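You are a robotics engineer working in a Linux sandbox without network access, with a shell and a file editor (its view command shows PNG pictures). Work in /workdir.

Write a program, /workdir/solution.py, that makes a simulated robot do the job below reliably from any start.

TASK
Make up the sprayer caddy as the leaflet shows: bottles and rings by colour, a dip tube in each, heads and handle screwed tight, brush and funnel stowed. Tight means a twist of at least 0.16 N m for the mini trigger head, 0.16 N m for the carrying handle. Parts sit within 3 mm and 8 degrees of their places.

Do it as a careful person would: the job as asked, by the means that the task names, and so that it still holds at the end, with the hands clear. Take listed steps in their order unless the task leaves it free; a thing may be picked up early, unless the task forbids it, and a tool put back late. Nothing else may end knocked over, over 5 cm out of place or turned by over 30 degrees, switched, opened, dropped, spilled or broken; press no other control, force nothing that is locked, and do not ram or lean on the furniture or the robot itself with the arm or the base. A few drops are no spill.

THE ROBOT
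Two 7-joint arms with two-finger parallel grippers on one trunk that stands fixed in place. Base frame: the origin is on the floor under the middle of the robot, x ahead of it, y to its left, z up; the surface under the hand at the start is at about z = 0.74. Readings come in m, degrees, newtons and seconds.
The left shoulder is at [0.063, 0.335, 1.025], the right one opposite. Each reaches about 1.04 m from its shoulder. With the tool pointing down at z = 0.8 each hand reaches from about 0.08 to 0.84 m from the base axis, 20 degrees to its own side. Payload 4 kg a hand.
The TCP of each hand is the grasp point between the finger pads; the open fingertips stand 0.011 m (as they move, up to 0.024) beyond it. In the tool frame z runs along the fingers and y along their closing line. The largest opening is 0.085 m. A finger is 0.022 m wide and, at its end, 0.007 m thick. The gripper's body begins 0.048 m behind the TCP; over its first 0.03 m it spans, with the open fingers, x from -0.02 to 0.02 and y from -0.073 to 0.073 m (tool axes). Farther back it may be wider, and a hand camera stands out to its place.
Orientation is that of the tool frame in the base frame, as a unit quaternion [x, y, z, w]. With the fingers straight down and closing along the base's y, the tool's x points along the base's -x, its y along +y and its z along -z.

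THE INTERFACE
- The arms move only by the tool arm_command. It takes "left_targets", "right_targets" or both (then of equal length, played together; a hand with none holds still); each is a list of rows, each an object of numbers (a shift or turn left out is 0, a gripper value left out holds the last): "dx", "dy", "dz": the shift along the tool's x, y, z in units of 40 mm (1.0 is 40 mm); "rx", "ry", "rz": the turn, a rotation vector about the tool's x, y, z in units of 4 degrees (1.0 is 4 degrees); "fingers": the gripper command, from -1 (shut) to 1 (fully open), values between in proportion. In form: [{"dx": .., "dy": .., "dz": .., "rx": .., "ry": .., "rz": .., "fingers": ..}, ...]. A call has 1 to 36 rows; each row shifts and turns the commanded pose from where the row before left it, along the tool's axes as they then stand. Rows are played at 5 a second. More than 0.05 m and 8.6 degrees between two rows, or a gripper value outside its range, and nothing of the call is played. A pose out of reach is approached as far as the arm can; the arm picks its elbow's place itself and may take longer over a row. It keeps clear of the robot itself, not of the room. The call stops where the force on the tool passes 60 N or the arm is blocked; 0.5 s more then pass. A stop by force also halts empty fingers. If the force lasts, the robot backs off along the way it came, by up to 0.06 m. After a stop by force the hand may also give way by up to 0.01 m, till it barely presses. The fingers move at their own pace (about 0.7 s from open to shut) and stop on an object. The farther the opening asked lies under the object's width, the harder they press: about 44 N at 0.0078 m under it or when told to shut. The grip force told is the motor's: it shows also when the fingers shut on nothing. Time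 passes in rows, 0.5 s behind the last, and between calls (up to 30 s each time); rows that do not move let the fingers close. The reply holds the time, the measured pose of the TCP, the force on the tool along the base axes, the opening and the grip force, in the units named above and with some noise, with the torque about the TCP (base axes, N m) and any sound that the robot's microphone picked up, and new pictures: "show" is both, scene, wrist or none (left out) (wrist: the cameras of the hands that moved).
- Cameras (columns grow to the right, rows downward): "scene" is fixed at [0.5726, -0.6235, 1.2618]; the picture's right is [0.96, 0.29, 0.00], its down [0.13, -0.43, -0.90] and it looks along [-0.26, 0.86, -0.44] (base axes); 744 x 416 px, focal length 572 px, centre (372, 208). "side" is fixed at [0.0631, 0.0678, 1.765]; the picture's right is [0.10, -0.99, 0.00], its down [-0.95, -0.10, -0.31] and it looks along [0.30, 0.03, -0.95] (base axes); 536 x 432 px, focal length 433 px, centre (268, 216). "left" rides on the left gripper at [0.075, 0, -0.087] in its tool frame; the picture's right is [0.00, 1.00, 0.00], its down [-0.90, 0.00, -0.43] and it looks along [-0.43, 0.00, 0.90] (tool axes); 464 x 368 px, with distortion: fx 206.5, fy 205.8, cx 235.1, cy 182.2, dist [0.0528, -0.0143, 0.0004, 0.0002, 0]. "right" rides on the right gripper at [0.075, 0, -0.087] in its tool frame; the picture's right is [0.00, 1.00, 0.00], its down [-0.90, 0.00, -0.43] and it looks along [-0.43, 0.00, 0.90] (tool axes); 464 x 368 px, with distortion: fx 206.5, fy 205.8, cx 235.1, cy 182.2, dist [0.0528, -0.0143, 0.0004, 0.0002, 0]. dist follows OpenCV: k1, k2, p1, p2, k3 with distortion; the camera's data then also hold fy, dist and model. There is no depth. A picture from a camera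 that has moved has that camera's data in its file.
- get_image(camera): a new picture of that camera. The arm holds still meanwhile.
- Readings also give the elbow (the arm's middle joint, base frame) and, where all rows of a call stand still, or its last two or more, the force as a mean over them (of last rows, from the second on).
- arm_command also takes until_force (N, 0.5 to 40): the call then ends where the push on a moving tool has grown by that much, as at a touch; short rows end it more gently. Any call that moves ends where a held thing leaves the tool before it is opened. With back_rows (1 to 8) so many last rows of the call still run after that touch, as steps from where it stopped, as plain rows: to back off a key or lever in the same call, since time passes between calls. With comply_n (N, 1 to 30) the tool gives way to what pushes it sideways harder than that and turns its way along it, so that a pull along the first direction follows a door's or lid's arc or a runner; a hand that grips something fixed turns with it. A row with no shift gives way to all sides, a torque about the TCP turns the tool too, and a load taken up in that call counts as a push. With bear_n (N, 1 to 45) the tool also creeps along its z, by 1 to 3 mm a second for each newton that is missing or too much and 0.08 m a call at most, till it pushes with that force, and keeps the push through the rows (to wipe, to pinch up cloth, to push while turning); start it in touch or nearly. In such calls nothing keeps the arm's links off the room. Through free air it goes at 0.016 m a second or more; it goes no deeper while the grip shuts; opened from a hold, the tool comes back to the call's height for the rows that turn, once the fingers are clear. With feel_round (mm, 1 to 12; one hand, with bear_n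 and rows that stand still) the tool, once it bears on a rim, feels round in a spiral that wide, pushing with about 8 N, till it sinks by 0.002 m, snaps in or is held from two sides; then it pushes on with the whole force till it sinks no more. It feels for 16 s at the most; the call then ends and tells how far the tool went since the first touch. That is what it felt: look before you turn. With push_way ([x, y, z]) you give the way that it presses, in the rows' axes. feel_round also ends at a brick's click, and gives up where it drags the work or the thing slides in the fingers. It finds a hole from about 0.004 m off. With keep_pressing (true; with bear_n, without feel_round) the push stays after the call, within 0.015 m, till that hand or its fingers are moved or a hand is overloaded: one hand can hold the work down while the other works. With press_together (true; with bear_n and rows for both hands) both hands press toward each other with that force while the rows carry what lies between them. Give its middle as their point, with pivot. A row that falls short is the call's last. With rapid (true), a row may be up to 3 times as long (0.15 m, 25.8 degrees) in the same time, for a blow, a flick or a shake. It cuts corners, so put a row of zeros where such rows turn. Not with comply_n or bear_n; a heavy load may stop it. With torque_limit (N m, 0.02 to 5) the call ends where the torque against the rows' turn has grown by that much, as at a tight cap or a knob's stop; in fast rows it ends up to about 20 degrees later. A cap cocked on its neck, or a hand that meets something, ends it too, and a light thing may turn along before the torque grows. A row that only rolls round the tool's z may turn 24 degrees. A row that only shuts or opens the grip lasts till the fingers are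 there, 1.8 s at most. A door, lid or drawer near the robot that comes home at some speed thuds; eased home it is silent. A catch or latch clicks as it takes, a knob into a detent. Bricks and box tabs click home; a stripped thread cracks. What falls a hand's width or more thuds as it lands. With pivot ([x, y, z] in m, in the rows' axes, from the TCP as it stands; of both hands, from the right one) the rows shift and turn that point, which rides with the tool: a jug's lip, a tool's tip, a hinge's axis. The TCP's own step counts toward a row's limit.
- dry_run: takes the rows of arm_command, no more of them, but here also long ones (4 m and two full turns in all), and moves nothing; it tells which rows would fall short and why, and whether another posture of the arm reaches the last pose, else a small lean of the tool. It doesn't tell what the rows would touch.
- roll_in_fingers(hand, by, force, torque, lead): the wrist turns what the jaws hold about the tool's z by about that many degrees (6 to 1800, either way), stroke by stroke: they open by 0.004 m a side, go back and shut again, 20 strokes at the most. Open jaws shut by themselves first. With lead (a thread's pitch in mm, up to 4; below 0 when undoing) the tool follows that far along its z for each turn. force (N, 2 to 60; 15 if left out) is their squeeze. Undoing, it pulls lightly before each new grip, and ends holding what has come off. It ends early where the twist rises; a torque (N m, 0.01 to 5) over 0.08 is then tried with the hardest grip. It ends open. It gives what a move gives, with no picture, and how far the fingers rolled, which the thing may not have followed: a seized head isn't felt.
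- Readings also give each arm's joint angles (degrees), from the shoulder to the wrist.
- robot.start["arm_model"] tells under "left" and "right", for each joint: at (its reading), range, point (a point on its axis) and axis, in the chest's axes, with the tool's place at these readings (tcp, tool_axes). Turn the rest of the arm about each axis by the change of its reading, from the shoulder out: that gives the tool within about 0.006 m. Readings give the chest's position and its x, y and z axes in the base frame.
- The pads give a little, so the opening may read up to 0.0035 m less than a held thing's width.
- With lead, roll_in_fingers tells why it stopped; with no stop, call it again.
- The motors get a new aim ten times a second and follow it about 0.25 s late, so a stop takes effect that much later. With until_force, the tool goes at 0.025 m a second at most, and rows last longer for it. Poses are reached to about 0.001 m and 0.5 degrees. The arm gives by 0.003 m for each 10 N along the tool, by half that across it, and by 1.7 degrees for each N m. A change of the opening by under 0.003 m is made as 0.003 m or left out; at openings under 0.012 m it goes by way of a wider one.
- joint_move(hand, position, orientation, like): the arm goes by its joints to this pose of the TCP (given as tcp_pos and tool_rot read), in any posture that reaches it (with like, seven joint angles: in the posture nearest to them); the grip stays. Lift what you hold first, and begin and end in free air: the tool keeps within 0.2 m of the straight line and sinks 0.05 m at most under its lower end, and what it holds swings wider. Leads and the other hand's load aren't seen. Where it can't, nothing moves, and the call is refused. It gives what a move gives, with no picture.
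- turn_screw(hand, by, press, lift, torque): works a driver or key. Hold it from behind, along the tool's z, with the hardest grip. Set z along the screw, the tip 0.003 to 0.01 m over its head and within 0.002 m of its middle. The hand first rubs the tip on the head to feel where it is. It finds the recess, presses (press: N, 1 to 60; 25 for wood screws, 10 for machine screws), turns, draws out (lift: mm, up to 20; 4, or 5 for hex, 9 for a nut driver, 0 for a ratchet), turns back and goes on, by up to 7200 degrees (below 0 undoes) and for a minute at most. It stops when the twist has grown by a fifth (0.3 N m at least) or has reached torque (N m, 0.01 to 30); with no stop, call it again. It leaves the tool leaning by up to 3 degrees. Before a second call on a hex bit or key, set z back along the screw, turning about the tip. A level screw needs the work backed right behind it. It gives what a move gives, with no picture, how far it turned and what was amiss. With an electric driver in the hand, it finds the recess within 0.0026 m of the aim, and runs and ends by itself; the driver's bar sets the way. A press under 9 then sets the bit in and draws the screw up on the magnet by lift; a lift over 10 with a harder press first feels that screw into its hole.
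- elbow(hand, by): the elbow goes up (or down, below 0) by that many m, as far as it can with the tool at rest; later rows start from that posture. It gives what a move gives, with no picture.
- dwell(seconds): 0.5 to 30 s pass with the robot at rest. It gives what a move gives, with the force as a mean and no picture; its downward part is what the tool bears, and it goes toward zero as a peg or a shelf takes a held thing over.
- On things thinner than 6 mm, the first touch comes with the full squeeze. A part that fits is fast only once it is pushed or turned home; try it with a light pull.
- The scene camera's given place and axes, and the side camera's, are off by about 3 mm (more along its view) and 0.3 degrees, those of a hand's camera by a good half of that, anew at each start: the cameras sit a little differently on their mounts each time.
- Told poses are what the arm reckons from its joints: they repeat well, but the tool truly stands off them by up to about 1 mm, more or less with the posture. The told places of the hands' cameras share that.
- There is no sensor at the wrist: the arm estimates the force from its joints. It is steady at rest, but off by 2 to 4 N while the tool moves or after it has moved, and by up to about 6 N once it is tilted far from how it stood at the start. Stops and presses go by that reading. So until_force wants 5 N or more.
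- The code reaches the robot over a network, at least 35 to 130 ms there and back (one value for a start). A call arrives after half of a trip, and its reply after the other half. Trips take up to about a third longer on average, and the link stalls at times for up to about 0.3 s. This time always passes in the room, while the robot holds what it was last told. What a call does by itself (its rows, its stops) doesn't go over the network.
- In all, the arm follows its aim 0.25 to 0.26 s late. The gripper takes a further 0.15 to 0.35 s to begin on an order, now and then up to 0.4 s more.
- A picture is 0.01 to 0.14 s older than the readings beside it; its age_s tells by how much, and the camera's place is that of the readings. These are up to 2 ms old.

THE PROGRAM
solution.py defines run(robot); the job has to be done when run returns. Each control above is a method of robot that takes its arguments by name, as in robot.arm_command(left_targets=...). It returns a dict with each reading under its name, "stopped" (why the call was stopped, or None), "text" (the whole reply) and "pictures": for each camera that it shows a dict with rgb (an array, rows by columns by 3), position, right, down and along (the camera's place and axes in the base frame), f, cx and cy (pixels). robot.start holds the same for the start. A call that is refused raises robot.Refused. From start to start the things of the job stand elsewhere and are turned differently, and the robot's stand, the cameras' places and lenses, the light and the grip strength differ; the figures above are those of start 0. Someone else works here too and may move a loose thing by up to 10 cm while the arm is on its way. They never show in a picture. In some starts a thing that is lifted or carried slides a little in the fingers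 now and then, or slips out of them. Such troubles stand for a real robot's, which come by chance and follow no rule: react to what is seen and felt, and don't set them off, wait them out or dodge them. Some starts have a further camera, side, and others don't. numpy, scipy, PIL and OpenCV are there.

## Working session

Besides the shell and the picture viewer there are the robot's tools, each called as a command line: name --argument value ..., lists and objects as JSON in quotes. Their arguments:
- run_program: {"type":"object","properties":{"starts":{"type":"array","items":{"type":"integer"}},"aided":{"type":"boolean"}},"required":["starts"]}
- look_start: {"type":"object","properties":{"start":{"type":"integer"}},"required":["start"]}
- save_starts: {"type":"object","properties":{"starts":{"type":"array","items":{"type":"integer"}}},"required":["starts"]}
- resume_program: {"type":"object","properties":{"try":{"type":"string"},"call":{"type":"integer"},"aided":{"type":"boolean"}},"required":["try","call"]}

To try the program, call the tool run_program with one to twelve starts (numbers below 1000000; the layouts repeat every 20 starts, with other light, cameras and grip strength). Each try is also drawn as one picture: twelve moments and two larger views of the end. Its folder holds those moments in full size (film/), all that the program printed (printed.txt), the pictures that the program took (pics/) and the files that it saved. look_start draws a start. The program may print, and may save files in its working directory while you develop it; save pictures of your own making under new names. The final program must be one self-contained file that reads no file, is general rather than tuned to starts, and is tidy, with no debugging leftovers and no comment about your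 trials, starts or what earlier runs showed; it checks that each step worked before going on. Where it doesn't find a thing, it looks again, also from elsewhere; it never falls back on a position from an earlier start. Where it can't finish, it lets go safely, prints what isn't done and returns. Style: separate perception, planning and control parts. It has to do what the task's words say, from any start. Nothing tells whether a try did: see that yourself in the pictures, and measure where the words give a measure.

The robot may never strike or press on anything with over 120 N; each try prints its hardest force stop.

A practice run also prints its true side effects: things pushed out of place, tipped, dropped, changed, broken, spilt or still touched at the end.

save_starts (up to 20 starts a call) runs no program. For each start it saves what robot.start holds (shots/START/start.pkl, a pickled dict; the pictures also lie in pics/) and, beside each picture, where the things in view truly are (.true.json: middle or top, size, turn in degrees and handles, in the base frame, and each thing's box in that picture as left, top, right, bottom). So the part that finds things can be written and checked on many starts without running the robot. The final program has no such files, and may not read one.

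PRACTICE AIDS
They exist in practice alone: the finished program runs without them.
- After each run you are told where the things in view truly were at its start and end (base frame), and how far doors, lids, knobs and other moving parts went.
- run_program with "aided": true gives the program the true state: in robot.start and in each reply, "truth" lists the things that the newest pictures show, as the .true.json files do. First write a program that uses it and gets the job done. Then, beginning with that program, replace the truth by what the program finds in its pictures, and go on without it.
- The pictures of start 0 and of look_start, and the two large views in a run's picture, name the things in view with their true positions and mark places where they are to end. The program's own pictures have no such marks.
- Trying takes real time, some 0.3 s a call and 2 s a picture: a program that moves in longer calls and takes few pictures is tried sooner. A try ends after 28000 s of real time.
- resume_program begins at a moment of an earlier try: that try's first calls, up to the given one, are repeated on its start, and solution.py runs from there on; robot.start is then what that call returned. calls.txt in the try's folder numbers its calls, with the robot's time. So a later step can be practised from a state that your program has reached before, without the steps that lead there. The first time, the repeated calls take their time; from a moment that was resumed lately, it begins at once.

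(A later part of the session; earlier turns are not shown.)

```bash
cd /workdir; cat src/c3_scene.py
```

```text
# ======================================================================================
# Perception: what is on the table, kept up to date
# ======================================================================================

FIXED = ("unseen", "neighbours", "leaflet")
PERCHES = dict(tube=10 * MM, brush=8 * MM, funnel=8 * MM, head=11 * MM)      # heights in the rack or on a peg
SURE = (0.7, 0.4, 0.25), (0.3, 0.8, 0.5)      # how well (mm, degrees) the pose in the hand of a part that stood is known
UNSURE = (1.2, 0.4, 1.0), (0.7, 3.0, 1.5)     # and that of one that lay, was handed over or has slid


@dataclass
class Bench:
    """The limits of the table top."""
    wall: float             # the y of the wall on the left
    edge: float = None      # the x of the near edge, if that has been seen

    @property
    def bears_from(self):
        """The x from which on the table is sure to be there."""
        return self.edge or 0.33

    @property
    def corners(self):
        return [self.edge or 0.21, -0.32], [0.92, self.wall]


@dataclass
class Hold:
    """What is known of a part's pose in the hand from the way it was taken."""
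    pose: np.ndarray
    spread: tuple
    tolerance: float = 3.0      # pixels by which the part may be off in the next picture without having slid
    taps: int = 0               # tries at the slot's mouth that have missed with this hold
    LEAST_SUPPORT = 0.42


def upright(T, height):
    return pose([*T[:2, 3], height], swing(T[:3, 2], Z) @ T[:3, :3])


def is_at(T, seat, tolerance):
    return gap(T, seat) < tolerance and angle_between(T[:3, 2], Z) < 7


def settle(thing):
    """Puts a thing back on what it rests on, so that errors of height and tilt do not add up from fit to fit."""
    floors = [TABLE + height for height in (0, PERCHES.get(thing.kind, 0)) if abs(thing.pose[2, 3] - TABLE - height) < 4 * MM]
    if floors and angle_between(thing.pose[:3, 2], Z) < 4 and thing.kind != "funnel":
        thing.pose = upright(thing.pose, floors[0])
    else:
        thing.pose = shifted(thing.pose, max(0, TABLE - carry(thing.pose, thing.shape.corners)[:, 2].min()) * Z)
    return thing


class Scene:
    """The things that are known, and how far the caddy has been made up."""

    def __init__(self, bench):
        self.bench = bench
        self.things = [make("unseen", pose([0, 0, TABLE]))]
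        self.last_seen = []     # things that are no longer where they were
        self.slots = [Slot(kind, pocket) for kind in FITS for pocket in (POCKETS if kind in ("bottle", *ON_BOTTLE) else [None])]

    def one(self, kind):
        return next((thing for thing in self.things if thing.kind == kind), None)

    def others(self, *things):
        return [thing for thing in self.things if thing not in things]

    def load(self, hand):
        return next((thing for thing in self.things if thing.hand == hand), None)

    @property
    def seated(self):
        return [slot.part for slot in self.slots if slot.part]

    @property
    def resting(self):
        return [thing for thing in self.things if not thing.hand]

    def loose(self, kind, colour=None):
        return [thing for thing in self.others(*self.seated) if (thing.kind, thing.colour) == (kind, colour)]

    def slot(self, kind, pocket):
        return next(slot for slot in self.slots if (slot.kind, slot.pocket) == (kind, pocket))

    def stack(self, slot):
        """The parts in the slot's pocket."""
        return [other.part for other in self.slots if other.pocket == slot.pocket and other.part]

    def area(self, centre=(0.5, 0.1), reach=1.0):
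        """The corners of the part of the table that lies round a point."""
        return np.clip(np.array(centre)[:2] + [[-reach], [reach]], *self.bench.corners)

    def tiles(self):
        """Nine areas that cover the table between them."""
        low, high = self.area()
        return [self.area(low + (high - low) * share, 0.16) for share in itertools.product((1 / 6, 1 / 2, 5 / 6), repeat=2)]

    def seat(self, slot):
        """The pose of a part that has just been set into the slot."""
        return self.one("caddy").pose @ pose([*slot.spot, slot.height])

    def reseat(self):
        """Lets the parts in the caddy follow it."""
        for slot in self.slots:
            if slot.part:
                slot.part.pose = self.seat(slot) @ pose(-slot.sunk * Z, turn(Z, slot.spin))

    def made_up(self, place):
        """The caddy together with what has been put in, as one thing."""
        parts = [(slot.kind, slot.colour, (*slot.spot, slot.height - slot.sunk), slot.spin)
                 for slot in self.slots if slot.part]
        return Thing("caddy", made_up_shape(tuple(parts)), place)

    def put_in(self, slot, part, place, wound=0.0):
        slot.part, slot.wound, part.hand = part, wound, None
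        slot.spin = heading((invert(self.seat(slot)) @ place)[:3, 0])
        if slot.kind == "bottle":
            slot.spin -= wrap(slot.spin, 90)
        self.reseat()

    def lose(self, thing):
        """Forgets a thing's place; the parts in the caddy go with it."""
        self.things = self.others(thing, *self.seated * (thing.kind == "caddy"))
        self.last_seen.append(thing)

    def vacate(self, slot, for_sure=False):
        """Notes that the slot's part is not where it was put."""
        self.lose(slot.part)
        slot.part, slot.done, slot.tried = None, False, not for_sure

    def add(self, thing):
        """Takes in a thing that has been found. One that has dropped into a slot of its kind stays there."""
        self.things.append(settle(make(thing.kind, thing.pose, thing.colour)))
        if thing.kind == "caddy":
            self.things += self.seated
            self.reseat()
        elif thing.kind == "rack" and not self.one("neighbours"):
            self.things.append(make("neighbours", thing.pose))
        for slot in self.tried_slots(thing):
            if is_at(thing.pose, self.seat(slot), 7 * MM if slot.fit.thread else 4 * MM):
                self.put_in(slot, self.things[-1], thing.pose)

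    def tried_slots(self, thing):
        """The empty slots into which a thing may have dropped."""
        return [slot for slot in self.slots
                if slot.tried and not slot.part and (slot.kind, slot.colour) == (thing.kind, thing.colour) and self.one("caddy")]

    def usual_places(self, kind):
        rack = self.one("rack")
        places = np.array([rack.pose @ pose(np.array(place) * MM) for place in RACK_PLACES.get(kind, []) if rack])
        return places[is_vacant(make(kind, np.eye(4)), places, self.things)] if len(places) else []

    def find(self, views, kind, colour=None, area=None, fallen=False):
        """Searches the views for one more thing of a kind, and adds it if the sighting that is returned is credible.

        A fallen thing may have come to rest on others, at any angle, or in one of its own slots.
        """
        thing = self.made_up(np.eye(4)) if kind == "caddy" else make(kind, np.eye(4), colour)
        guesses, floors = list(self.usual_places(kind)), [TABLE + 4 * MM * (kind == "head")]
        if fallen:
            floors += [TABLE + height for height in (0.035, 0.06, 0.085, 0.11)]
            guesses += [self.seat(slot) for slot in self.tried_slots(thing)]
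        for place in self.usual_places(kind) if kind != "funnel" else ():
            sighting = examine(Evidence(views, self.things), thing.at(place), (3, 3, 0.7), 0.01)
            if sighting.credible:
                break
        else:
            sighting = search(views, self.things, thing, self.area() if area is None else area, floors, guesses, fallen)
        if sighting.credible:
            self.add(sighting.thing)
        return sighting

    def recheck(self, thing, views, near):
        """Tells whether a resting thing may still be there. Good views of it, or a clear shift, correct its pose."""
        if thing.kind == "caddy":
            self.reseat()
        evidence = Evidence(views, self.others(thing))
        trusted = near and (stands(thing) or len(views) > 1)
        sighting = examine(evidence, thing.at(thing.pose), *freedom(thing))
        in_sight = sighting.in_sight or sighting.edges > 100
        if in_sight and (sighting.support < 0.62 or (trusted and thing.kind == "head")):
            sighting = polish(evidence, sighting, *freedom(thing), tries=2 * (sighting.support < 0.62))
        if len(views) > 1:
            latest = judge(evidence.only(views[-1:]), sighting.thing)
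            if latest.in_sight and latest.support < 0.3:        # it has been moved since the earlier views
                return self.recheck(thing, views[-1:], near)
        has_shifted = np.linalg.norm((sighting.thing.centre - thing.centre)[:2]) > 5 * MM
        if sighting.credible and (trusted or has_shifted):
            thing.pose = sighting.thing.pose
            settle(thing)
            self.reseat()
        return sighting.credible or not in_sight or (sighting.support > 0.44 and not has_shifted)

    def review(self, views, focus, reach=0.05):
        """Fits the things round a point anew and glances at the others; those that have gone are lost and returned."""
        gone = []
        for thing in self.others(*self.seated):
            if thing.hand or thing.kind in FIXED:
                continue
            near = thing.shape.distance(carry(invert(thing.pose), [focus]))[0] <= reach
            if not near:
                if len(views) > 1 or thing.kind in ("tube", "brush") or not views[0].covers(*views[0].project(thing.centre), 10):
                    continue
                match, seen = Evidence(views, self.others(thing)).match(thing, thing.pose[None])
                if seen[0] < 0.4 or match[0] > -0.25:
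                    continue
            if not self.recheck(thing, views, near):
                gone.append(thing)
        for thing in gone:
            self.lose(thing)
        return gone

    def measure_load(self, part, view, hold):
        """Fits a held part in its hand. It is near the pose in which it was taken, unless it has slid since."""
        evidence = Evidence([view], self.others(part))
        down = np.abs(view.tools[part.hand][2, :3]) * [1, 0, 1]
        pinch = pinch_point(view.openings[part.hand])

        def refit(T, shift=(2, 0.5, 2), tilt=(0.7, 3, 1), blurs=FINE):
            return examine(evidence, part.at(T, part.hand), shift, tilt, pinch, blurs)

        best = examine(evidence, part.at(hold.pose, part.hand), *hold.spread, blurs=FINE)
        slid = refit(part.pose, np.hypot(0.5, 4 * down), (0.7, 10, 1), MEDIUM)
        if best.support < 0.6 or view.shift(part, (slid if slid.quality > best.quality + 0.04 else best).thing) > hold.tolerance:
            starts = np.array([shifted(turned(part.pose, Y, angle, pinch), 4.5 * MM * way)
                               for angle in range(-72, 73, 4) for way in (0 * X, X, -X, Z, -Z, 2.2 * down)])
            rough = [refit(T, blurs=(2.5, 1.2)) for T in starts[np.argsort(-evidence.match(part, starts)[0])[:70]]]
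            starts = [option.thing.pose for option in sorted(rough, key=lambda option: -option.weight)]
            slid = max([slid] + [refit(T) for T in distinct(part, starts, 2.5 * MM, 5)],
                       key=lambda option: option.weight - 0.06 * best.edges * ramp(view.shift(part, option.thing), 2.5, 5))
            shift = view.shift(part, slid.thing)
            if shift > hold.tolerance and slid.weight > best.weight + best.edges * np.interp(shift, [2.5, 5], [-0.02, 0.06]):
                best, hold.pose, hold.spread = slid, slid.thing.pose, UNSURE
        if best.support > Hold.LEAST_SUPPORT:
            part.pose, hold.tolerance = best.thing.pose, 1.6
        return best

    def shows_end(self, part, view):
        """Whether the other things leave the view of a held part's leading end free."""
        ring = box((-4 * MM, 4 * MM), (-4 * MM, 4 * MM), [0])
        return not view.hidden(carry(view.placed(part), ring), self.others(part)).any()

    def register(self, view):
        """Corrects a fixed camera's view so that it shows the caddy where the hands have found it; False if it does not show it."""
        caddy = self.one("caddy")
        whole, evidence = self.made_up(caddy.pose), Evidence([view], self.others(caddy, *self.seated))
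        steps = np.arange(-24, 25, 3) * MM
        starts = np.array([shifted(caddy.pose, offset) for offset in box(steps, steps, [0]) @ view.pose[:3, :3].T])
        sighting = examine(evidence, whole.at(starts[np.argmax(evidence.match(whole, starts)[0])]), 4, 0.3, blurs=FINE)
        view.pose = caddy.pose @ invert(sighting.thing.pose) @ view.pose
        return sighting.support > 0.55

    def cross_check(self, part, own, across, hold):
        """Fits a held part once more, with a view from across the table: its own hand's camera is a poor judge of depth."""
        evidence, pinch = Evidence([own, across], self.others(part)), pinch_point(own.openings[part.hand])
        found = examine(evidence, part.at(part.pose, part.hand), (4, 0.5, 4), (0.7, 5, 1), pinch).thing
        if judge(evidence.only([across]), found).support > 0.6:
            if difference(part, part.pose, found.pose) > 2 * MM:
                hold.pose, hold.spread = found.pose, UNSURE
            part.pose = found.pose

    def measure_offered(self, part, views, own):
        """Fits a held part as the other hand's camera sees it, and returns that sighting.

        That camera looks at a head's top and cannot tell its height, so there the holding hand's own view has a say.
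        """
        is_head = part.kind == "head"
        evidence, spread = Evidence(views + [own] * is_head, self.others(part)), (3, min(6, np.degrees(0.004 / part.shape.radius)))
        sighting = examine(evidence, part.at(part.pose, part.hand), *spread, blurs=COARSE)
        sighting = polish(evidence, sighting, *spread, tries=2 + 5 * (sighting.support < 0.65))
        return examine(evidence.only(views), sighting.thing, 0.7, 1, blurs=FINE) if is_head else sighting

    def aim(self, slot, views):
        """The slot's seat as the views show it. A bottle has play in its pocket, and so has the tube in the bottle."""
        self.reseat()
        seat = self.seat(slot)
        if slot.kind in ON_BOTTLE:
            stack = self.stack(slot)
            unknowns = [Unknown(part, (1.0, 1.0, 0.7), (0.01, 0.01, 1.5)) for part in stack]
            fit_edges(unknowns, views, self.things, blurs=FINE)
            shares = [dict(bottle=1.0, ring=0.5, tube=2.0)[part.kind] for part in stack]
            seat[:2, 3] = np.average([part.pose[:2, 3] for part in stack], axis=0, weights=shares)
            self.reseat()
        return seat

    def has_risen(self, slot, view, rise):
        """Whether the view shows the ring under a slot so much higher than it should sit."""
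        ring, evidence = self.slot("ring", slot.pocket).part, Evidence([view], self.others(*self.resting))
        low, high = (evidence.match(ring, shifted(ring.pose, height * Z)[None])[0][0] for height in (0, rise))
        return high > low

    def inspect(self, slot, views):
        """Tells whether the slot's part is seen where it belongs. Of a screwed part, it also measures the spin."""
        self.reseat()
        part, evidence = slot.part, Evidence(views, self.others(slot.part))
        spread = (1.5, 1.5, 2), (1.5, 1.5, 8 if slot.fit.thread else 2)
        sighting = examine(evidence, part.at(part.pose), *spread)
        if slot.fit.thread and sighting.support < 0.55:
            sighting = max((examine(evidence, part.at(part.pose @ spin), *spread) for spin in spins(0)), key=lambda s: s.support)
        found = sighting.thing.pose
        if slot.fit.thread and sighting.credible:
            slot.spin = heading((invert(self.seat(slot)) @ found)[:3, 0])
            self.reseat()
        return sighting.support > 0.45 and is_at(found, part.pose, 4 * MM)
```

```bash
cd /workdir; cat src/f3_skills.py
```

```text
# ======================================================================================
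# Control: taking, passing, fitting and tightening parts
# ======================================================================================

SQUEEZE = 0.008         # how far under a part's width the fingers are told to close
TOUCH = 7.0             # the push, in newtons, that counts as having arrived on something
HOLD_DOWN = 18.0        # the push that keeps the caddy from turning along with a tight thread
TIGHT = 0.35            # the twist, in N m, to which threads are tightened: what is asked, plus the readings' error
LAST_TURN = 65.0        # the last degrees of a thread, which are taken in small steps


class Moved(Exception):
    """Something is not where it was when the step was planned."""


def aligned(place, seat, turns):
    """The seat, spun about its axis as near to a part's present pose as the part's symmetry allows."""
    R = swing(place[:3, 2], seat[:3, 2]) @ place[:3, :3]
    if turns:
        R = turn(Z, wrap(heading(seat[:3, 0]) - heading(R[:, 0]), 360 / turns)) @ R
    return pose(seat[:3, 3], R)


def tap_offsets(first_way, done, count):
    """Sideways shifts at which to try for a mouth: the aim itself, then on outward from where the last tries ended."""
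    circles = ((0.8 * MM, 6), (1.55 * MM, 12), (2.3 * MM, 12))
    offsets = [radius * turn(Z, 360 * (k // 2) / n + 180 * (k % 2)) @ first_way for radius, n in circles for k in range(n)]
    first = done - done // count
    return [np.zeros(3)] + [offsets[(first + k) % len(offsets)] for k in range(count - 1)]


def is_tight(twists):
    """Whether the last twists, counted from that of free turning, show a tight thread in spite of their noise."""
    return sum(twists[-3:]) > 3 * TIGHT or sum(twists[-1:]) > TIGHT + 0.4


class Hands:
    """The skills. Each one checks its result and raises Trouble or Moved where it falls short."""

    def __init__(self, body, scene, pilot):
        self.body, self.scene, self.pilot = body, scene, pilot
        self.grasp = None       # with which the part is held
        self.hold = None
        self.doubts = 0         # how often that hold has given reason to take the part anew
        self.target = None      # the stop that a hand is working at
        self.misses = []        # the tool poses at which it has failed, for the planner to avoid

    def planner(self, part, least_room=1.5 * MM):
        return Planner(self.body.arms, self.scene.things, self.scene.bench,
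                       {hand: self.body.joints(hand) for hand in HANDS}, part, least_room, self.misses)

    def held(self, part):
        """The grasp as it is now, after what the pictures showed."""
        return Grasp(invert(part.pose), self.grasp.width, self.grasp.cost, self.grasp.final)

    def review(self, views, focus, reach=0.05):
        gone = self.scene.review(views, focus, reach) if views else []
        if gone:
            raise Moved(", ".join(thing.name for thing in gone))

    def close_on(self, hand, grasp):
        self.body.grip(hand, grasp.width - SQUEEZE)
        return self.body.holds(hand) and -5 * MM < self.body.opening(hand) - grasp.width < 3 * MM

    def measure(self, part, view, across=None):
        if self.scene.measure_load(part, view, self.hold).support <= Hold.LEAST_SUPPORT:
            self.doubts += 1
            raise Trouble(f"the {part.name} is not in the hand as it should be")
        if across and self.scene.register(across):
            self.scene.cross_check(part, view, across, self.hold)
        if part.kind in ("ring", "handle") and self.grasp.final and self.tipped(part):
            self.doubts += 2
            raise Trouble(f"the {part.name} has tipped in the fingers")

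    def tipped(self, part):
        return angle_between(self.grasp.tool[2, :3], part.pose[:3, 2]) > 8

    def grip_resting(self, part, stop, least_room):
        """Closes a hand on a resting part, and looks at it on the way; False if the fingers do not find it."""
        hand, spin, self.target = stop.hand, invert(part.pose) @ stop.place, stop

        def follow_part():
            planned, stop.place = stop.place, part.pose @ spin
            if (difference(part, planned, stop.place) > 0.02
                    or not self.planner(part, least_room - 1.2 * MM).complete(stop, stop.rise, [stop.way])):
                raise Moved(part.name)

        self.pilot.park(OTHER[hand])
        self.body.grip(hand, stop.opening)
        views = self.pilot.overlook(hand, stop.backed_off, stop.tool[:3, 3])
        self.review(views, part.centre)
        for _ in range(3):
            follow_part()
            self.pilot.travel(hand, stop.backed_off)
            views = views[:1] + [self.pilot.look(hand)]
            self.review(views, part.centre)
            if difference(part, stop.place, part.pose) < 4 * MM:
                break
        follow_part()
        if abs(self.body.opening(hand) - stop.opening) > 2 * MM:
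            self.body.grip(hand, stop.opening)
        self.pilot.creep(hand, stop.backed_off)
        self.body.move(hand, stop.tool, step=0.005, until_force=TOUCH)
        if gap(self.body.tool(hand), stop.tool) > 2.5 * MM or not self.close_on(hand, stop.grasp):
            self.let_go(hand, stop.opening)
            return False
        self.grasp = stop.grasp
        return True

    def take(self, part, stop, least_room):
        hand = stop.hand
        if not self.grip_resting(part, stop, least_room):
            raise Trouble(f"the {hand} hand did not get hold of the {part.name}")
        part.pose, part.hand = invert(self.body.tool(hand)) @ stop.place, hand
        part.pose[1, 3] = invert(stop.grasp.tool)[1, 3]
        self.hold, self.doubts = Hold(part.pose, SURE if stop.place[2, 2] > 0.9999 else UNSURE), 0
        self.pilot.creep(hand, stop.lifted, stop.clear)
        self.measure(part, self.pilot.look(hand))

    def let_go(self, hand, opening, distance=BACK_OFF):
        self.body.grip(hand, opening)
        self.pilot.creep(hand, advanced(self.body.tool(hand), -distance))

    def hand_over(self, part, meeting):
        giver, taker, grasp = part.hand, meeting.taker, meeting.grasp
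        self.doubts += 1
        self.misses.append(invert(self.grasp.tool) @ grasp.tool)        # until it has worked
        self.pilot.park(taker)
        self.pilot.travel(giver, meeting.place @ invert(part.pose))
        own = self.pilot.look(giver)
        self.scene.measure_load(part, own, self.hold)
        self.body.grip(taker, grasp.width + 0.014)
        tool = meeting.place @ grasp.tool
        afar = self.pilot.look_from(taker, [tool @ pose([-aside, 0, -back]) for aside in (0.06, 0.03, 0) for back in (0.07, 0.09)])
        views = [afar] if afar else []
        self.pilot.travel(taker, advanced(tool, -BACK_OFF))
        sighting = self.scene.measure_offered(part, views + [self.pilot.look(taker)], own)
        self.pilot.check_load(giver)
        if not sighting.credible:
            raise Trouble(f"the {taker} hand does not see the {part.name} where it is held out")
        place = self.body.tool(giver) @ sighting.thing.pose
        tool = place @ grasp.tool
        self.pilot.creep(taker, advanced(tool, -BACK_OFF))
        self.pilot.creep(taker, tool)
        if not self.close_on(taker, grasp):
            self.let_go(taker, grasp.width + 0.014)
            raise Trouble(f"the {taker} hand did not get hold of the {part.name}")
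        self.misses.pop()
        part.pose, part.hand = invert(grasp.tool), taker
        opening, self.grasp, self.hold, self.doubts = self.grasp.width + 0.014, grasp, Hold(part.pose, UNSURE), 0
        self.let_go(giver, opening, BACK_OFF + 0.02)
        self.pilot.park(giver)
        self.measure(part, self.pilot.look(taker))

    def set_down(self, part, stop):
        hand, self.target = stop.hand, stop
        self.pilot.park(OTHER[hand])
        self.review(self.pilot.overlook(hand, stop.clear, stop.place[:3, 3]), stop.place[:3, 3])
        self.pilot.travel(hand, stop.clear)
        self.scene.measure_load(part, self.pilot.look(hand), self.hold)
        tool = stop.place @ invert(part.pose)
        self.pilot.creep(hand, shifted(tool, 8 * MM * Z))
        self.body.move(hand, shifted(tool, -5 * MM * Z), step=1.2 * MM, until_force=TOUCH)
        self.pilot.check_load(hand)
        part.pose, part.hand = stop.place, None
        self.let_go(hand, stop.opening)

    def put_away(self, part):
        """Leaves a held part on the table in a steady pose; failing that as it hangs, and failing that on what is under it."""
        self.doubts += 1
        hand, planner = part.hand, self.planner(part, 0.0)
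        if self.doubts < 6:
            stop = cheapest(stop for stops in planner.set_downs([(hand, self.held(part))]) for stop in stops.values())
            if stop:
                return self.set_down(part, stop)
        tool = self.body.tool(hand)
        tool = shifted(tool, (TABLE - self.pilot.posture(hand).lowest(tool)) * Z)
        if self.doubts < 8:
            self.pilot.park(OTHER[hand])
            tools = [shifted(tool, (spot - carry(tool, part.centre)) * [1, 1, 0] + 0.03 * Z) for spot in planner.free_spots(10)]
            if not self.pilot.reach_any(hand, tools):
                self.pilot.rise(hand)
                raise Trouble(f"no place to leave the {part.name}")
        drop = self.body.tool(hand)[2, 3] - tool[2, 3] + 0.01
        self.body.move(hand, shifted(self.body.tool(hand), -drop * Z), step=3 * MM, until_force=TOUCH)
        self.release(part)
        return self.let_go(hand, min(WIDEST, self.body.opening(hand) + 0.02))

    def release(self, part):
        """Notes that a part has left the hand for a place that is still to be found."""
        part.pose, part.hand = self.body.tool(part.hand) @ part.pose, None
        self.scene.lose(part)

    def line_up(self, part, slot, stop):
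        """Brings the part to just over its slot's mouth; returns the tool pose at which it will be in."""
        hand, mouth = stop.hand, self.scene.seat(slot)[:3, 3] + slot.fit.depth * Z
        self.pilot.park(OTHER[hand])
        views = self.pilot.overlook(hand, stop.clear, mouth)
        self.review(views, self.scene.one("caddy").centre, 0)

        def aim():
            seat = shifted(self.scene.aim(slot, views), slot.fit.slide * Z)
            stop.place = aligned(stop.place, seat, 4 * (slot.kind == "bottle"))
            stop.grasp = self.held(part)

        aim()
        self.pilot.travel(hand, stop.clear)
        self.pilot.creep(hand, shifted(stop.lifted, 2 * MM * Z))
        for _ in range(3):
            views.append(self.pilot.look(hand))
            before = stop.tool
            self.review(views, self.scene.one("caddy").centre, 0)
            showing = [view for view in views if self.scene.shows_end(part, view)]
            self.measure(part, (showing or views)[-1], self.body.look("scene"))
            aim()
            if gap(before, stop.tool) < 2.5 * MM and turn_between(before, stop.tool) < 2:
                break
            self.pilot.creep(hand, stop.lifted)

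    def press_in(self, part, slot, stop):
        """Lowers the part into its slot, tapping round the mouth where it does not go in at once; False if it never does."""
        hand, fit = stop.hand, slot.fit
        height = fit.depth - fit.slide + 3 * MM
        beyond = 0 if fit.slide else -8 * MM if fit.thread else -3 * MM
        for offset in tap_offsets(unit(stop.tool[:3, 0] * [1, 1, 0]), self.hold.taps, fit.taps):
            levels = [height]
            while levels[-1] > beyond:
                slow = levels[-1] > height - 8 * MM or levels[-1] < 9 * MM
                levels.append(max(beyond, levels[-1] - (1.3 * MM if slow else 4 * MM)))
            poses = [shifted(stop.tool, offset + level * Z) for level in levels]
            self.body.move(hand, poses[0], until_force=GUARD)
            if gap(self.body.tool(hand), poses[0]) > 5 * MM or turn_between(self.body.tool(hand), poses[0]) > 3:
                return False
            self.body.play(hand, poses, until_force=TOUCH)
            self.pilot.check_load(hand)
            height = self.body.tool(hand)[2, 3] - stop.tool[2, 3]
            if height < fit.slack:
                return height > -6 * MM
            self.hold.taps += 1
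            height += 2 * MM
            self.body.move(hand, shifted(self.body.tool(hand), 2 * MM * Z))
        return slot.kind == "head" and self.has_caught(slot, hand)

    def has_caught(self, slot, hand):
        """Tries a head that may only stand on the rim with a short pull. If the bottle comes along, both are set back."""
        low = self.body.tool(hand)
        self.pilot.creep(hand, shifted(low, 0.02 * Z))
        caught = self.scene.has_risen(slot, self.pilot.look(hand), 0.02)
        if caught:
            self.body.move(hand, shifted(low, -5 * MM * Z), step=1.3 * MM, until_force=TOUCH)
        return caught

    def start_thread(self, slot, hand, axis_point):
        """Gives a head its first turn. It is safe to let go of if that draws it down, or if it stands a pull."""
        height = self.body.tool(hand)[2, 3]
        self.wind(slot, hand, axis_point, self.free_turn(hand, axis_point, -1, 250), 7.5, bear_n=12, torque_limit=0.35)
        sunk = height - self.body.tool(hand)[2, 3]
        self.body.relax(hand)
        return sunk > 1.3 * MM or self.has_caught(slot, hand)

    def sits_square(self, part, stop):
        """Whether a part that has met its slot's rim has kept its pose in the fingers."""
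        self.scene.measure_load(part, self.pilot.look(stop.hand), self.hold)
        self.doubts += self.tipped(part)
        return not self.tipped(part)

    def fit(self, part, slot, stop):
        hand, taps, self.target = stop.hand, self.hold.taps, stop
        slot.wound, slot.tried = 0.0, True
        self.line_up(part, slot, stop)
        is_in = self.press_in(part, slot, stop)
        axis_point = carry(self.body.tool(hand), part.pose[:3, 3])
        if is_in and slot.kind == "head":
            is_in = self.start_thread(slot, hand, axis_point)
        elif is_in and slot.kind == "ring" and self.hold.taps > taps:
            is_in = self.sits_square(part, stop)
        if not is_in:
            self.doubts += 1
            lifted = pose(stop.lifted[:3, 3], self.body.aims[hand][:3, :3])
            self.pilot.creep(hand, lifted, shifted(lifted, stop.way))
            raise Trouble(f"the {slot.name} does not go in")
        self.scene.put_in(slot, part, self.body.tool(hand) @ part.pose, slot.wound)
        self.finish(slot, stop, axis_point)

    def finish(self, slot, stop, axis_point):
        """Tightens the part if it has a thread, lets go of it and finds out whether it sits as it should."""
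        hand = stop.hand
        try:
            if slot.fit.thread:
                self.tighten(slot, hand, axis_point)
            elif slot.fit.hardly_shows:
                self.feel_for(slot, stop)
            slot.done = True
        finally:
            self.body.relax(hand)
            self.let_go(hand, stop.opening)
        views = [self.pilot.look(hand)]
        self.review(views, self.scene.one("caddy").centre, 0)
        if not slot.fit.hardly_shows and not self.scene.inspect(slot, views):
            self.make_sure_of(slot)

    def feel_for(self, slot, stop):
        """Opens the fingers and closes them again: a part that is in its slot is still between them."""
        self.body.relax(stop.hand)
        self.body.grip(stop.hand, stop.opening)
        if not self.close_on(stop.hand, stop.grasp):
            self.scene.vacate(slot, for_sure=True)
            raise Trouble(f"the {slot.name} is not in its place")

    def make_sure_of(self, slot):
        """Looks at the slot's part from several sides, and gives it up for lost if it is not where it belongs."""
        views = self.pilot.scan_round(slot.part.centre, max(0.95, slot.part.centre[2] + 0.12))
        self.review(views, self.scene.one("caddy").centre, 0)
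        if not self.scene.inspect(slot, views):
            self.scene.vacate(slot)
            raise Trouble(f"the {slot.name} does not sit as it should")

    def go_on(self, slot):
        """Sees to a part that is in its slot unfinished: one that has dropped in, or has been left loose on its thread."""
        if not slot.fit.hardly_shows:
            self.make_sure_of(slot)
        if slot.fit.thread or slot.fit.hardly_shows:
            self.take_up_again(slot)
        slot.done = True

    def take_up_again(self, slot):
        part = slot.part
        planner = self.planner(part)
        nodes, rise = [node for node in planner.nodes if node[1].final], slot.fit.depth + slot.fit.thread + HOVER
        stop = cheapest(planner.stops(nodes, [part.pose], rise).values())
        if not stop:
            raise Trouble(f"no way to get hold of the {slot.name}")
        if not self.grip_resting(part, stop, 1.5 * MM):
            if slot.fit.hardly_shows:
                self.scene.vacate(slot, for_sure=True)
            raise Trouble(f"the {stop.hand} hand did not get hold of the {slot.name}")
        self.finish(slot, stop, stop.place[:3, 3])

    def free_turn(self, hand, axis_point, way, most):
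        """How far the hand can turn about an upright axis: anticlockwise from above (way 1) or clockwise (way -1)."""
        arm, space, tool = self.body.arms[hand], self.pilot.space(hand), self.body.tool(hand)
        q, free = self.body.joints(hand), 0
        while free < most:
            postures = arm.follow(q, [turned(tool, Z, way * (free + more), axis_point) for more in (5, 10)])
            if (postures is None or arm.margin(postures[-1]) < min(0, arm.margin(q))
                    or space.elbow_room(postures[-1:])[0] < min(0.012, space.elbow_room(q[None])[0])):
                break
            q, free = postures[-1], free + 10
        return min(free, most)

    def wind(self, slot, hand, axis_point, degrees, step, **options):
        """Turns the hand clockwise along the slot's thread."""
        aim, before = self.body.aims[hand], heading(self.body.tool(hand)[:3, 0])
        angles = np.linspace(0, degrees, 1 + int(np.ceil(degrees / step)))[1:]
        poses = [shifted(turned(aim, Z, -angle, axis_point), -slot.fit.thread * angle / slot.fit.winding * Z) for angle in angles]
        self.body.play(hand, poses, still=2, **options)
        angle = (before - heading(self.body.tool(hand)[:3, 0]) + 10) % 360 - 10
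        slot.wound += angle
        slot.spin -= angle

    def regrip(self, hand, axis_point):
        """Opens wide, stands upright, goes back by half a turn if there is room for that, and grips again."""
        tool = self.body.tool(hand)
        tool = pose([*axis_point[:2], tool[2, 3]], swing(tool[:3, 2], -Z) @ tool[:3, :3])
        self.body.relax(hand)
        self.body.grip(hand, WIDEST)
        self.body.move(hand, tool)
        if self.free_turn(hand, axis_point, 1, 180) == 180:
            if not self.body.play(hand, [turned(tool, Z, angle, axis_point) for angle in np.linspace(0, 180, 25)[1:]]):
                raise Trouble(f"the {hand} hand met something while it turned back")
        elif self.free_turn(hand, axis_point, -1, 40) < 40:
            raise Trouble(f"the {hand} hand has no room to turn")
        if not self.close_on(hand, self.grasp):
            raise Trouble(f"the {hand} hand lost its grip")

    def tighten(self, slot, hand, axis_point):
        """Screws the slot's part down until the twist stays well over that of its free turning.

        It runs down in long strokes. The last of the way goes in small steps, while the hand holds the caddy down.
        A twist that comes before the thread's end counts only if it also pries the fingers open.
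        """
        self.body.rest(hand)
        idle, twists, width, wary_until = [0.0, self.body.twist(hand)], [], self.body.opening(hand), 0.0
        pried_open = False
        while not (is_tight(twists) and (pried_open or slot.to_go < LAST_TURN)):
            free = self.free_turn(hand, axis_point, -1, 250)
            if slot.to_go < -800:
                raise Trouble(f"the {slot.name} does not get tight")
            if free < 20:
                self.regrip(hand, axis_point)
                twists, width = [], self.body.opening(hand)
            elif slot.to_go > LAST_TURN and slot.wound >= wary_until:
                stroke = min(free, slot.to_go - LAST_TURN + 5, 250 if slot.wound else 40)
                self.wind(slot, hand, axis_point, stroke, 7.5, bear_n=12, torque_limit=0.35)
                if self.body.readings["stopped"]:
                    wary_until = slot.wound + 60
                else:
                    idle, twists, width = idle + [self.body.twist(hand)], [], self.body.opening(hand)
            else:
                if self.body.push(hand) < HOLD_DOWN - 7:
                    self.body.play(hand, [], still=4, bear_n=HOLD_DOWN)
                near = sum(twists[-1:]) > TIGHT / 2 or -50 < wrap(slot.to_go) < 15
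                self.wind(slot, hand, axis_point, 4 if near else 10, 4, bear_n=HOLD_DOWN)
                pried_open = self.body.opening(hand) > width + 0.15 * MM
                twists.append(self.body.twist(hand) - np.median(idle[-5:]) + 0.1 * pried_open)
```

```bash
cd /workdir; cat src/g_job.py; dev/sum.sh 032_start53 830 1800 190
```

```text
# ======================================================================================
# The job
# ======================================================================================

class Job:
    """Fills the caddy's slots in the leaflet's order."""

    PATIENCE = 8        # failures after which a slot is given up

    def __init__(self, robot):
        self.body = Body(robot)
        self.scene = Scene(Bench(self.nearest_wall()))
        self.pilot = Pilot(self.body, self.scene)
        self.hands = Hands(self.body, self.scene, self.pilot)
        self.slot = None        # the one that is being worked on
        self.sought = []        # lost things that have been looked for

    def nearest_wall(self):
        """The wall on the left can be no nearer than the left arm stands at the start."""
        hand = carry(self.body.tool("left"), whole_hand(WIDEST).corners)[:, 1].max()
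        arm = self.body.arms["left"].balls(self.body.joints("left"))[0][:, 1].max() + Arm.GIRTH
        return max(hand, arm, self.body.arms["left"].shoulder[1] + 0.12) + 5 * MM

    def wanted(self, kind, colour):
        """How many things of a kind and colour the job needs but has not found."""
        needed = sum((slot.kind, slot.colour) == (kind, colour) and not slot.part for slot in self.scene.slots)
        return (needed if kind in FITS else 1) - len(self.scene.loose(kind, colour))

    def find_all(self, views, kind, colour=None, **where):
        """Searches the views for what is wanted of a kind; if they fall short, returns the best false trail."""
        while self.wanted(kind, colour) > 0:
            sighting = self.scene.find(views, kind, colour, **where)
            if not sighting.credible:
                return sighting
        return None

    def survey(self):
        scene = self.scene
        fixed = [self.body.view(camera, picture) for camera, picture in self.body.robot.start["pictures"].items()
                 if camera not in HANDS]
        views = self.pilot.scan_table()
        for hand in HANDS:
            own = [view for view in views if view.hand == hand]
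            error = self.body.calibrate(hand, sorted(own, key=lambda view: view.pose[2, 2])[:2])
            for view in own:
                view.pose = view.pose @ error
        scene.bench = Bench(find_wall(views) or scene.bench.wall, find_edge(views))
        scene.things = scene.others(scene.one("unseen"))
        self.find_all(views, "caddy")
        self.find_all(views + fixed, "leaflet", area=np.array([[0.65, -0.15], [1.0, 0.45]]))
        for kind in ("rack", "board"):
            self.find_all(views, kind)
        for kind, colour in itertools.product(("bottle", "ring"), POCKETS):
            self.find_all(views + fixed * (kind == "bottle"), kind, colour)
        for kind in ("handle", "tube", "brush"):
            self.find_all(views, kind)
        board = scene.one("board")
        views = [view for view in views if view.hand == "right"]
        if board:
            along = board.pose[:3, 0] * np.sign(board.pose[0, 0])
            stations = (0.12, PITCHED), (0.06, FACING), (-0.06, FACING), (-0.17, FACING)
            views += self.pilot.scan("right", [(*(board.centre + offset * along)[:2], 0.9, lean) for offset, lean in stations])
        self.find_all(views, "funnel")
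        if board:
            self.find_all(views, "head", area=np.clip(board.centre[:2] + [[-0.28, -0.14], [0.28, 0.14]], *scene.area()))

    def hunt(self, kind, colour):
        """Looks for what is missing: round where it was last, all over the table, and closely at what looked most like it."""
        scene = self.scene

        def look_round(point, reach, fallen):
            views, area = self.pilot.scan_round(point), scene.area(point, reach)
            if self.find_all(views, kind, colour, area=area) and fallen:
                self.find_all(views, kind, colour, area=scene.area(point, 0.1), fallen=True)

        for old in [thing for thing in scene.last_seen if (thing.kind, thing.colour) == (kind, colour)]:
            if self.wanted(kind, colour) > 0:
                look_round(old.centre, 0.16, kind in FITS)
        if self.wanted(kind, colour) > 0:
            views = self.pilot.scan_table()
            trails = [self.find_all(views, kind, colour, area=area) for area in [scene.area(), *scene.tiles()]]
            trails = sorted((trail for trail in trails if trail and trail.in_sight), key=lambda trail: -trail.quality)
            for place in distinct(trails[0].thing, [trail.thing.pose for trail in trails], 0.1, 2) if trails else ():
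                if self.wanted(kind, colour) > 0:
                    look_round(carry(place, trails[0].thing.shape.centre), 0.08, kind in FITS)
        if self.wanted(kind, colour) <= 0:
            scene.last_seen = [thing for thing in scene.last_seen if (thing.kind, thing.colour) != (kind, colour)]

    def catch_up(self):
        """Looks for what has gone from its place, so that the hands can keep clear of it."""
        while news := [thing for thing in self.scene.last_seen if thing not in self.sought]:
            self.sought += [thing for thing in news if thing.name == news[0].name]
            self.hunt(news[0].kind, news[0].colour)
        if not self.scene.one("caddy"):
            self.hunt("caddy", None)
        if not self.scene.one("caddy"):
            raise Trouble("the caddy is nowhere to be seen")

    def choose(self, slots):
        """The slot, part and plan to go on with, and the least room that the plan leaves."""
        for least_room, detours in ((1.5 * MM, False), (1.5 * MM, True), (0.3 * MM, True), (-1 * MM, True)):
            best = Plan(), None, None
            for slot in slots if slots[0].colour else slots[:1]:
                for part in self.scene.loose(slot.kind, slot.colour):
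                    plan = self.hands.planner(part, least_room).plan(slot, self.scene.seat(slot), detours=detours)
                    best = min(best, (plan, slot, part), key=lambda option: option[0].cost)
                    if best[0].cost < (2.3 if part.pose[2, 2] < 0.9 else 0.8):
                        return *best, least_room
            if best[0].start:
                return *best, least_room
        raise Trouble(f"no way to take and fit the {slots[0].name}")

    def carry_on(self, slot, part):
        """Takes a held part one step nearer to its slot. One that is held badly is put down, to be taken anew."""
        for least_room in (1.5 * MM, 0.0) if self.hands.doubts < 2 else ():
            step = self.hands.planner(part, least_room).plan(slot, self.scene.seat(slot), self.hands.held(part)).step
            if isinstance(step, Meeting):
                return self.hands.hand_over(part, step)
            if step:
                return self.hands.fit(part, slot, step) if step.in_slot else self.hands.set_down(part, step)
        slot.failures += 0.5
        return self.hands.put_away(part)

    def advance(self, slots):
        """One step towards filling one of the slots, which are all of a kind."""
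        part = self.scene.load("left") or self.scene.load("right")
        if not part:
            slots = sorted(slots, key=lambda slot: (not slot.part, slot.failures))
            self.slot = slots[0]
        self.catch_up()
        if part:
            return self.carry_on(self.slot, part)
        if self.slot.part:
            return self.hands.go_on(self.slot)
        if not self.scene.loose(self.slot.kind, self.slot.colour):
            self.hunt(self.slot.kind, self.slot.colour)
            self.slot.failures += 2 * (not self.scene.loose(self.slot.kind, self.slot.colour))
        plan, self.slot, part, least_room = self.choose(slots)
        return self.hands.take(part, plan.start, least_room)

    def recover(self):
        """Sorts out what the hands hold after a step that failed, and looks whether things still stand as they did."""
        target, self.hands.target = self.hands.target, None
        for hand in HANDS:
            self.body.rest(hand)
            if self.scene.load(hand) and not self.body.holds(hand):
                self.hands.release(self.scene.load(hand))
                target = None
            elif self.body.holds(hand) and not self.scene.load(hand):
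                self.hands.let_go(hand, min(WIDEST, self.body.opening(hand) + 0.014))
        if target:
            self.hands.misses.append(target.tool)
            self.hands.doubts += 0.5 * (not target.in_slot)
            if not self.scene.load(target.hand):
                self.scene.review(self.pilot.scan_round(target.tool[:3, 3]), target.tool[:3, 3], 0.1)

    def attempt(self, step, *arguments):
        """Runs a step and returns how much of a failure it was, from 0 to 1."""
        try:
            step(*arguments)
            return 0.0
        except Moved as moved:
            print(f"Not where it was: {moved}.")
            return 0.5
        except Exception as trouble:
            print(f"Trouble: {trouble}.")
            if step != self.recover:
                self.attempt(self.recover)
            return 1.0

    def open_slots(self, kind):
        """The slots of a kind that are still worth a try and have all that goes under them."""
        slots = self.scene.slots
        return [slot for k, slot in enumerate(slots) if slot.kind == kind and not slot.done and slot.failures < self.PATIENCE
                and all(other.done for other in slots[:k] if slot.pocket and other.pocket == slot.pocket)]

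    def empty_hands(self):
        for hand, _ in itertools.product(HANDS, range(10)):
            if self.scene.load(hand):
                self.attempt(self.hands.put_away, self.scene.load(hand))

    def run(self):
        if self.attempt(self.survey):
            self.attempt(self.survey)
        for kind in FITS:
            while slots := self.open_slots(kind):
                failure = self.attempt(self.advance, slots)
                for slot in [self.slot] if self.slot in slots else slots:
                    slot.failures += failure
                if self.slot.failures >= self.PATIENCE:
                    self.empty_hands()
        for hand in HANDS:
            self.attempt(self.pilot.park, hand)
        undone = [slot.name for slot in self.scene.slots if not slot.done]
        print("Not done: " + ", ".join(undone) + "." if undone else "The caddy is made up.")


def run(robot):
    cv2.setNumThreads(1)
    Job(robot).run()
834s c518 u79  inspect head at the green pocket True m-0.01 s0.68 d[ 0.7 -0.5  1.1] r[ 1.9 -0.2 -0. ]  v115 ov126
834s c518 u79 DONE head at the green pocket
834s c518 u80 TAKE head right tilt 7 w50 at [ 0.6328 -0.1336  0.7678] cost 0.55 open 0.064 rise 0.016 0.0015
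862s c534 u81  load head m-0.41 s0.65 d[ 0.4  0.8 -1.3] r[ 1.4  0.4 -2.5] [-37.8  -9.   17. ]  v118  px1.7 ov129
862s c534 u81 HANDOVER head left [ 0.4551 -0.0076  0.983 ] 0.34
867s c538 u82  load head m-0.24 s0.71 d[ 0.7  1.2 -0.8] r[ 3.   3.  -0.9] [-37.5  -8.6  17.5]  v119 SLID px2.1 ov130
880s c545 u83  offered head m-0.37 s0.77 d[-2.8 -0.   3. ] r[-1.1 -3.3 -2.7] v121 ov131
894s c553 u83  load head m-0.42 s0.81 d[ 0.5  1.3 -2.1] r[-0.4  1.   0.2] [ 0.5  1.3 51.3]  v122  px2.3 ov132
894s c553 u83 FIT head at the yellow pocket left tilt 1 w18 at [0.5822 0.0125 0.8933] cost 0.01 open 0.032 rise 0.025
903s c561 u84  load head m-0.30 s0.84 d[ 2.3  1.2 -2.1] r[-0.2  2.1  0.2] [ 2.3  1.2 51.3]  v124 SLID px1.7 ov134
911s c563 u85  in: head True calls 2 d[ 0.4 -0.7  0.8] r[-0.  -0.3  0.1] seat [0.5863 0.0121 0.842 ]
992s c600 u87  tight head from -70 turned 749 spin 151
997s c605 u87  inspect head at the yellow pocket False m-0.36 s0.36 d[ 6.4 -3.8  2.5] r[  0.2   0.7 -37.4]  v126 ov137
1010s c615 u90  inspect head at the yellow pocket False m-0.37 s0.45 d[ 5.7 -1.9 -8.4] r[  0.8  -0.6 -21. ]  v129 ov138
1010s c615 u90 PRINT Trouble: the head at the yellow pocket does not sit as it should.
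1030s c637 u92 search head m-0.53 s0.55 True 21 [0.5718 0.1219 0.7687] tilt 145  ov139
1030s c637 u92 HUNT head None 0
1030s c637 u92 TAKE head left tilt 0 w18 at [ 0.4091 -0.0752  0.8044] cost 0.06 open 0.032 rise 0.020 0.0015
1053s c650 u93  load head m0.19 s0.78 d[0.7 1.2 0.2] r[-0.2  0.4  0.1] [ 0.7  1.2 53.8]  v138  px1.9 ov142
1053s c650 u93 FIT head at the red pocket left tilt 0 w18 at [0.4863 0.1224 0.8958] cost 0.00 open 0.032 rise 0.025
1069s c659 u95  load head m-0.31 s0.68 d[3.  1.4 0.1] r[-0.7  1.6  0.5] [ 3.   1.4 53.7]  v140 SLID px2.3 ov144
1076s c661 u95  in: head True calls 2 d[ 0.1 -0.3 -0. ] r[0.2 0.  0. ] seat [0.4979 0.1218 0.842 ]
1147s c691 u96  tight head from 125 turned 721 spin 14
1153s c696 u96  inspect head at the red pocket True m-0.07 s0.69 d[ 0.5 -0.  -1.1] r[-2.  -0.5  0. ]  v142 ov147
1153s c696 u96 DONE head at the red pocket
1153s c696 u99 TAKE head right tilt 12 w46 at [ 0.3631 -0.1261  0.7704] cost 0.56 open 0.060 rise 0.016 0.0015
1184s c715 u101  load head m-0.18 s0.79 d[ 0.1  0.1 -0.5] r[-1.2  0.3 -1. ] [-1.9 23.  17.6]  v146  px0.8 ov151
1184s c715 u102 SETDOWN head right tilt 4 w46 at [0.4507 0.2551 0.7707] cost 0.53 open 0.060 rise 0.015
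1198s c723 u102  load head m0.10 s0.75 d[-0.2 -0.5 -0.4] r[-1.2  0.3 -0.8] [-2.2 22.4 17.7]  v148  px1.0 ov152
1206s c727 u103 TAKE head left tilt 14 w27 at [0.4693 0.2826 0.7711] cost 0.29 open 0.041 rise 0.016 0.0015
1234s c741 u103  load head m-0.21 s0.68 d[-1.8  0.7  0.8] r[-0.3 -0.7  2.8] [-6.1  0.7 18.6]  v151  px1.7 ov155
1234s c741 u104 HANDOVER head right [0.4603 0.0425 0.9917] 0.14
1240s c745 u104  load head m-0.18 s0.72 d[-1.7  1.5 -0. ] r[-0.4 -0.5  3. ] [-5.9  1.5 17.8]  v152  px1.0 ov156
1248s c752 u104  offered head m0.09 s0.72 d[-0.  -0.8 -0.6] r[-5.3 -0.5  1.4] v154 ov157
1263s c760 u104  load head m-0.13 s0.78 d[ 1.1 -0.1 -1.2] r[-0.  -0.2  0.7] [ 1.1 -0.1 52.2]  v155  px0.7 ov158
1263s c760 u104 FIT head at the blue pocket right tilt 0 w18 at [0.4883 0.0223 0.8942] cost 0.01 open 0.032 rise 0.025
1273s c768 u105  load head m-0.08 s0.80 d[-0.3 -0.2 -1.7] r[-0.2 -1.3  0.5] [-0.3 -0.2 51.7]  v157 SLID px1.8 ov160
1280s c770 u106  in: head True calls 2 d[ 0.1 -0.   0.6] r[0.3 0.  0.1] seat [0.4915 0.0196 0.842 ]
1352s c800 u107  tight head from 20 turned 721 spin -91
1358s c805 u107  inspect head at the blue pocket True m-0.33 s0.72 d[-0.9  0.  -0.4] r[-0.4  0.9  0. ]  v159 ov163
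1358s c805 u107 DONE head at the blue pocket
1358s c805 u110 PRINT Trouble: no way to take and fit the head at the yellow pocket.
1378s c818 u114 PRINT Trouble: no way to take and fit the head at the yellow pocket.
1384s c820 u116 PRINT Trouble: no way to take and fit the head at the yellow pocket.
1389s c822 u119 PRINT Trouble: no way to take and fit the head at the yellow pocket.
1393s c824 u122 PRINT Trouble: no way to take and fit the head at the yellow pocket.
1398s c826 u124 PRINT Trouble: no way to take and fit the head at the yellow pocket.
1402s c828 u127 PRINT Trouble: no way to take and fit the head at the yellow pocket.
1408s c830 u128 TAKE handle left tilt 6 w14 at [0.5866 0.3544 0.7747] cost 0.00 open 0.028 rise 0.016 0.0015
1429s c846 u130  load handle m0.32 s0.82 d[ 0.   0.4 -8.9] r[-0.3  8.   0.1] [76.1  0.4  9.6]  v166 SLID px8.5 ov167
1429s c846 u130 HANDOVER handle right [0.4593 0.1101 0.9272] 0.12
1436s c850 u130  load handle m0.34 s0.80 d[-0.   0.8 -0.5] r[-0.   0.1  0. ] [76.1  1.2  9.1]  v167  px1.3 ov168
1444s c857 u131  offered handle m0.32 s0.78 d[-6.4  1.1  2.4] r[0.7 0.4 0.2] v169 ov169
1458s c865 u131  load handle m0.33 s0.71 d[ 0.6 -0.3  0.1] r[-0.  -0.3  0. ] [  0.6  -0.3 155.6]  v170  px1.6 ov170
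1458s c865 u131 FIT handle right tilt 0 w16 at [0.5443 0.0655 0.9371] cost 0.07 open 0.030 rise 0.020
1472s c873 u132  load handle m0.32 s0.72 d[-3.4  0.5  4.3] r[-0.  -1.3  0.2] [ -3.4   0.5 159.7]  v172 SLID px1.9 ov172
1476s c877 u133  load handle m0.31 s0.70 d[ 1.3  0.2 -1.3] r[-0.1 -0.   0. ] [ -2.9   0.8 160.1]  v174  px0.8 ov175
1482s c879 u134  in: handle True calls 2 d[ 0.1  0.5 -0.3] r[ 0.2 -0.2  0.1] seat [0.5441 0.0658 0.7815]
1586s c920 u135  tight handle from -165 turned 1081 spin -166
1591s c925 u135  inspect handle True m0.33 s0.74 d[-0.  -1.9  1.9] r[-0.1  0.1 -0. ]  v176 ov178
1591s c925 u135 DONE handle
1591s c925 u136 TAKE funnel right tilt 0 w5 at [ 0.3743 -0.1795  0.829 ] cost 0.34 open 0.019 rise 0.032 0.0015
1612s c939 u137  load funnel m0.04 s0.74 d[-0.7 -0.8  0. ] r[-0.5 -0.6 -0. ] [-0.7 18.9 80.3]  v179  px1.8 ov181
1612s c939 u137 FIT funnel right tilt 1 w5 at [0.6261 0.0659 0.8366] cost 0.62 open 0.019 rise 0.025
1626s c948 u137  load funnel m0.10 s0.63 d[-0.3 -1.4  0. ] r[-0.6 -0.2 -0. ] [-0.3 18.3 80.4]  v181  px1.0 ov183
1629s c952 u139  load funnel m0.02 s0.61 d[-1.8  0.3 -0.9] r[-0.4 -1.9 -0.2] [ 0.7 18.2 79.6]  v183  px1.3 ov186
1632s c956 u140  load funnel m0.01 s0.66 d[-0.1 -0.2 -1.1] r[-0.  -0.3 -0.3] [ 2.5 17.8 79.4]  v185  px0.9 ov189
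1661s c978 u140  in: funnel False calls 21 d[-1.  -0.2 19.5] r[ 0.1 -0.1  0.3] seat [0.6087 0.0625 0.756 ]
1665s c979 u140 PRINT Trouble: the funnel does not go in.
1667s c981 u140 FIT funnel right tilt 2 w5 at [0.6224 0.0731 0.8363] cost 0.38 open 0.019 rise 0.025
1673s c986 u141  load funnel m-0.08 s0.60 d[ 0.6  3.7 -2.7] r[-3.5 -0.4 -0.3] [ 3.1 21.7 77.8]  v187 SLID px2.5 ov192
1676s c990 u141  load funnel m0.01 s0.67 d[ 1.  -0.2 -0.7] r[ 0.2  0.8 -0. ] [ 0.7 22.6 79. ]  v189  px0.4 ov195
1678s c994 u142  load funnel m-0.10 s0.61 d[-2.1 -0.1 -0.6] r[-0.1 -2.4 -0.4] [ 0.6 22.3 78.5]  v191  px1.1 ov198
1684s c997 u142  in: funnel True calls 2 d[-0.1  0.3 -0.5] r[-0.1 -0.  -0.1] seat [0.6082 0.0625 0.756 ]
1690s c1002 u142  inspect funnel True m0.43 s0.82 d[0.  0.4 1.9] r[ 0.5 -0.2 -0.6]  v193 ov201
1690s c1002 u142 DONE funnel
1690s c1002 u145 TAKE brush right tilt 0 w15 at [ 0.412  -0.1951  0.8525] cost 0.15 open 0.029 rise 0.032 0.0015
1712s c1017 u146  load brush m-0.52 s0.68 d[-1.4  0.2 -0.1] r[-0.3 -1.  -0. ] [ -1.5   0.2 104.4]  v196  px0.8 ov204
1712s c1017 u146 FIT brush right tilt 1 w15 at [0.4785 0.0735 0.8624] cost 0.37 open 0.029 rise 0.023
1726s c1026 u146  load brush m-0.28 s0.73 d[-1.6 -0.5 -0.1] r[-0.3 -0.8 -0. ] [ -1.7  -0.5 104.4]  v198  px1.1 ov206
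1733s c1028 u148  in: brush True calls 2 d[-0.1  0.3 -0.3] r[-0.1 -0.2 -0.1] seat [0.4784 0.0734 0.758 ]
1738s c1033 u148  inspect brush True m0.19 s0.82 d[ 1.  -0.2  2.8] r[0.8 0.1 0.1]  v200 ov209
1738s c1033 u148 DONE brush
1745s c1035 u149 PRINT Not done: head at the yellow pocket.
```

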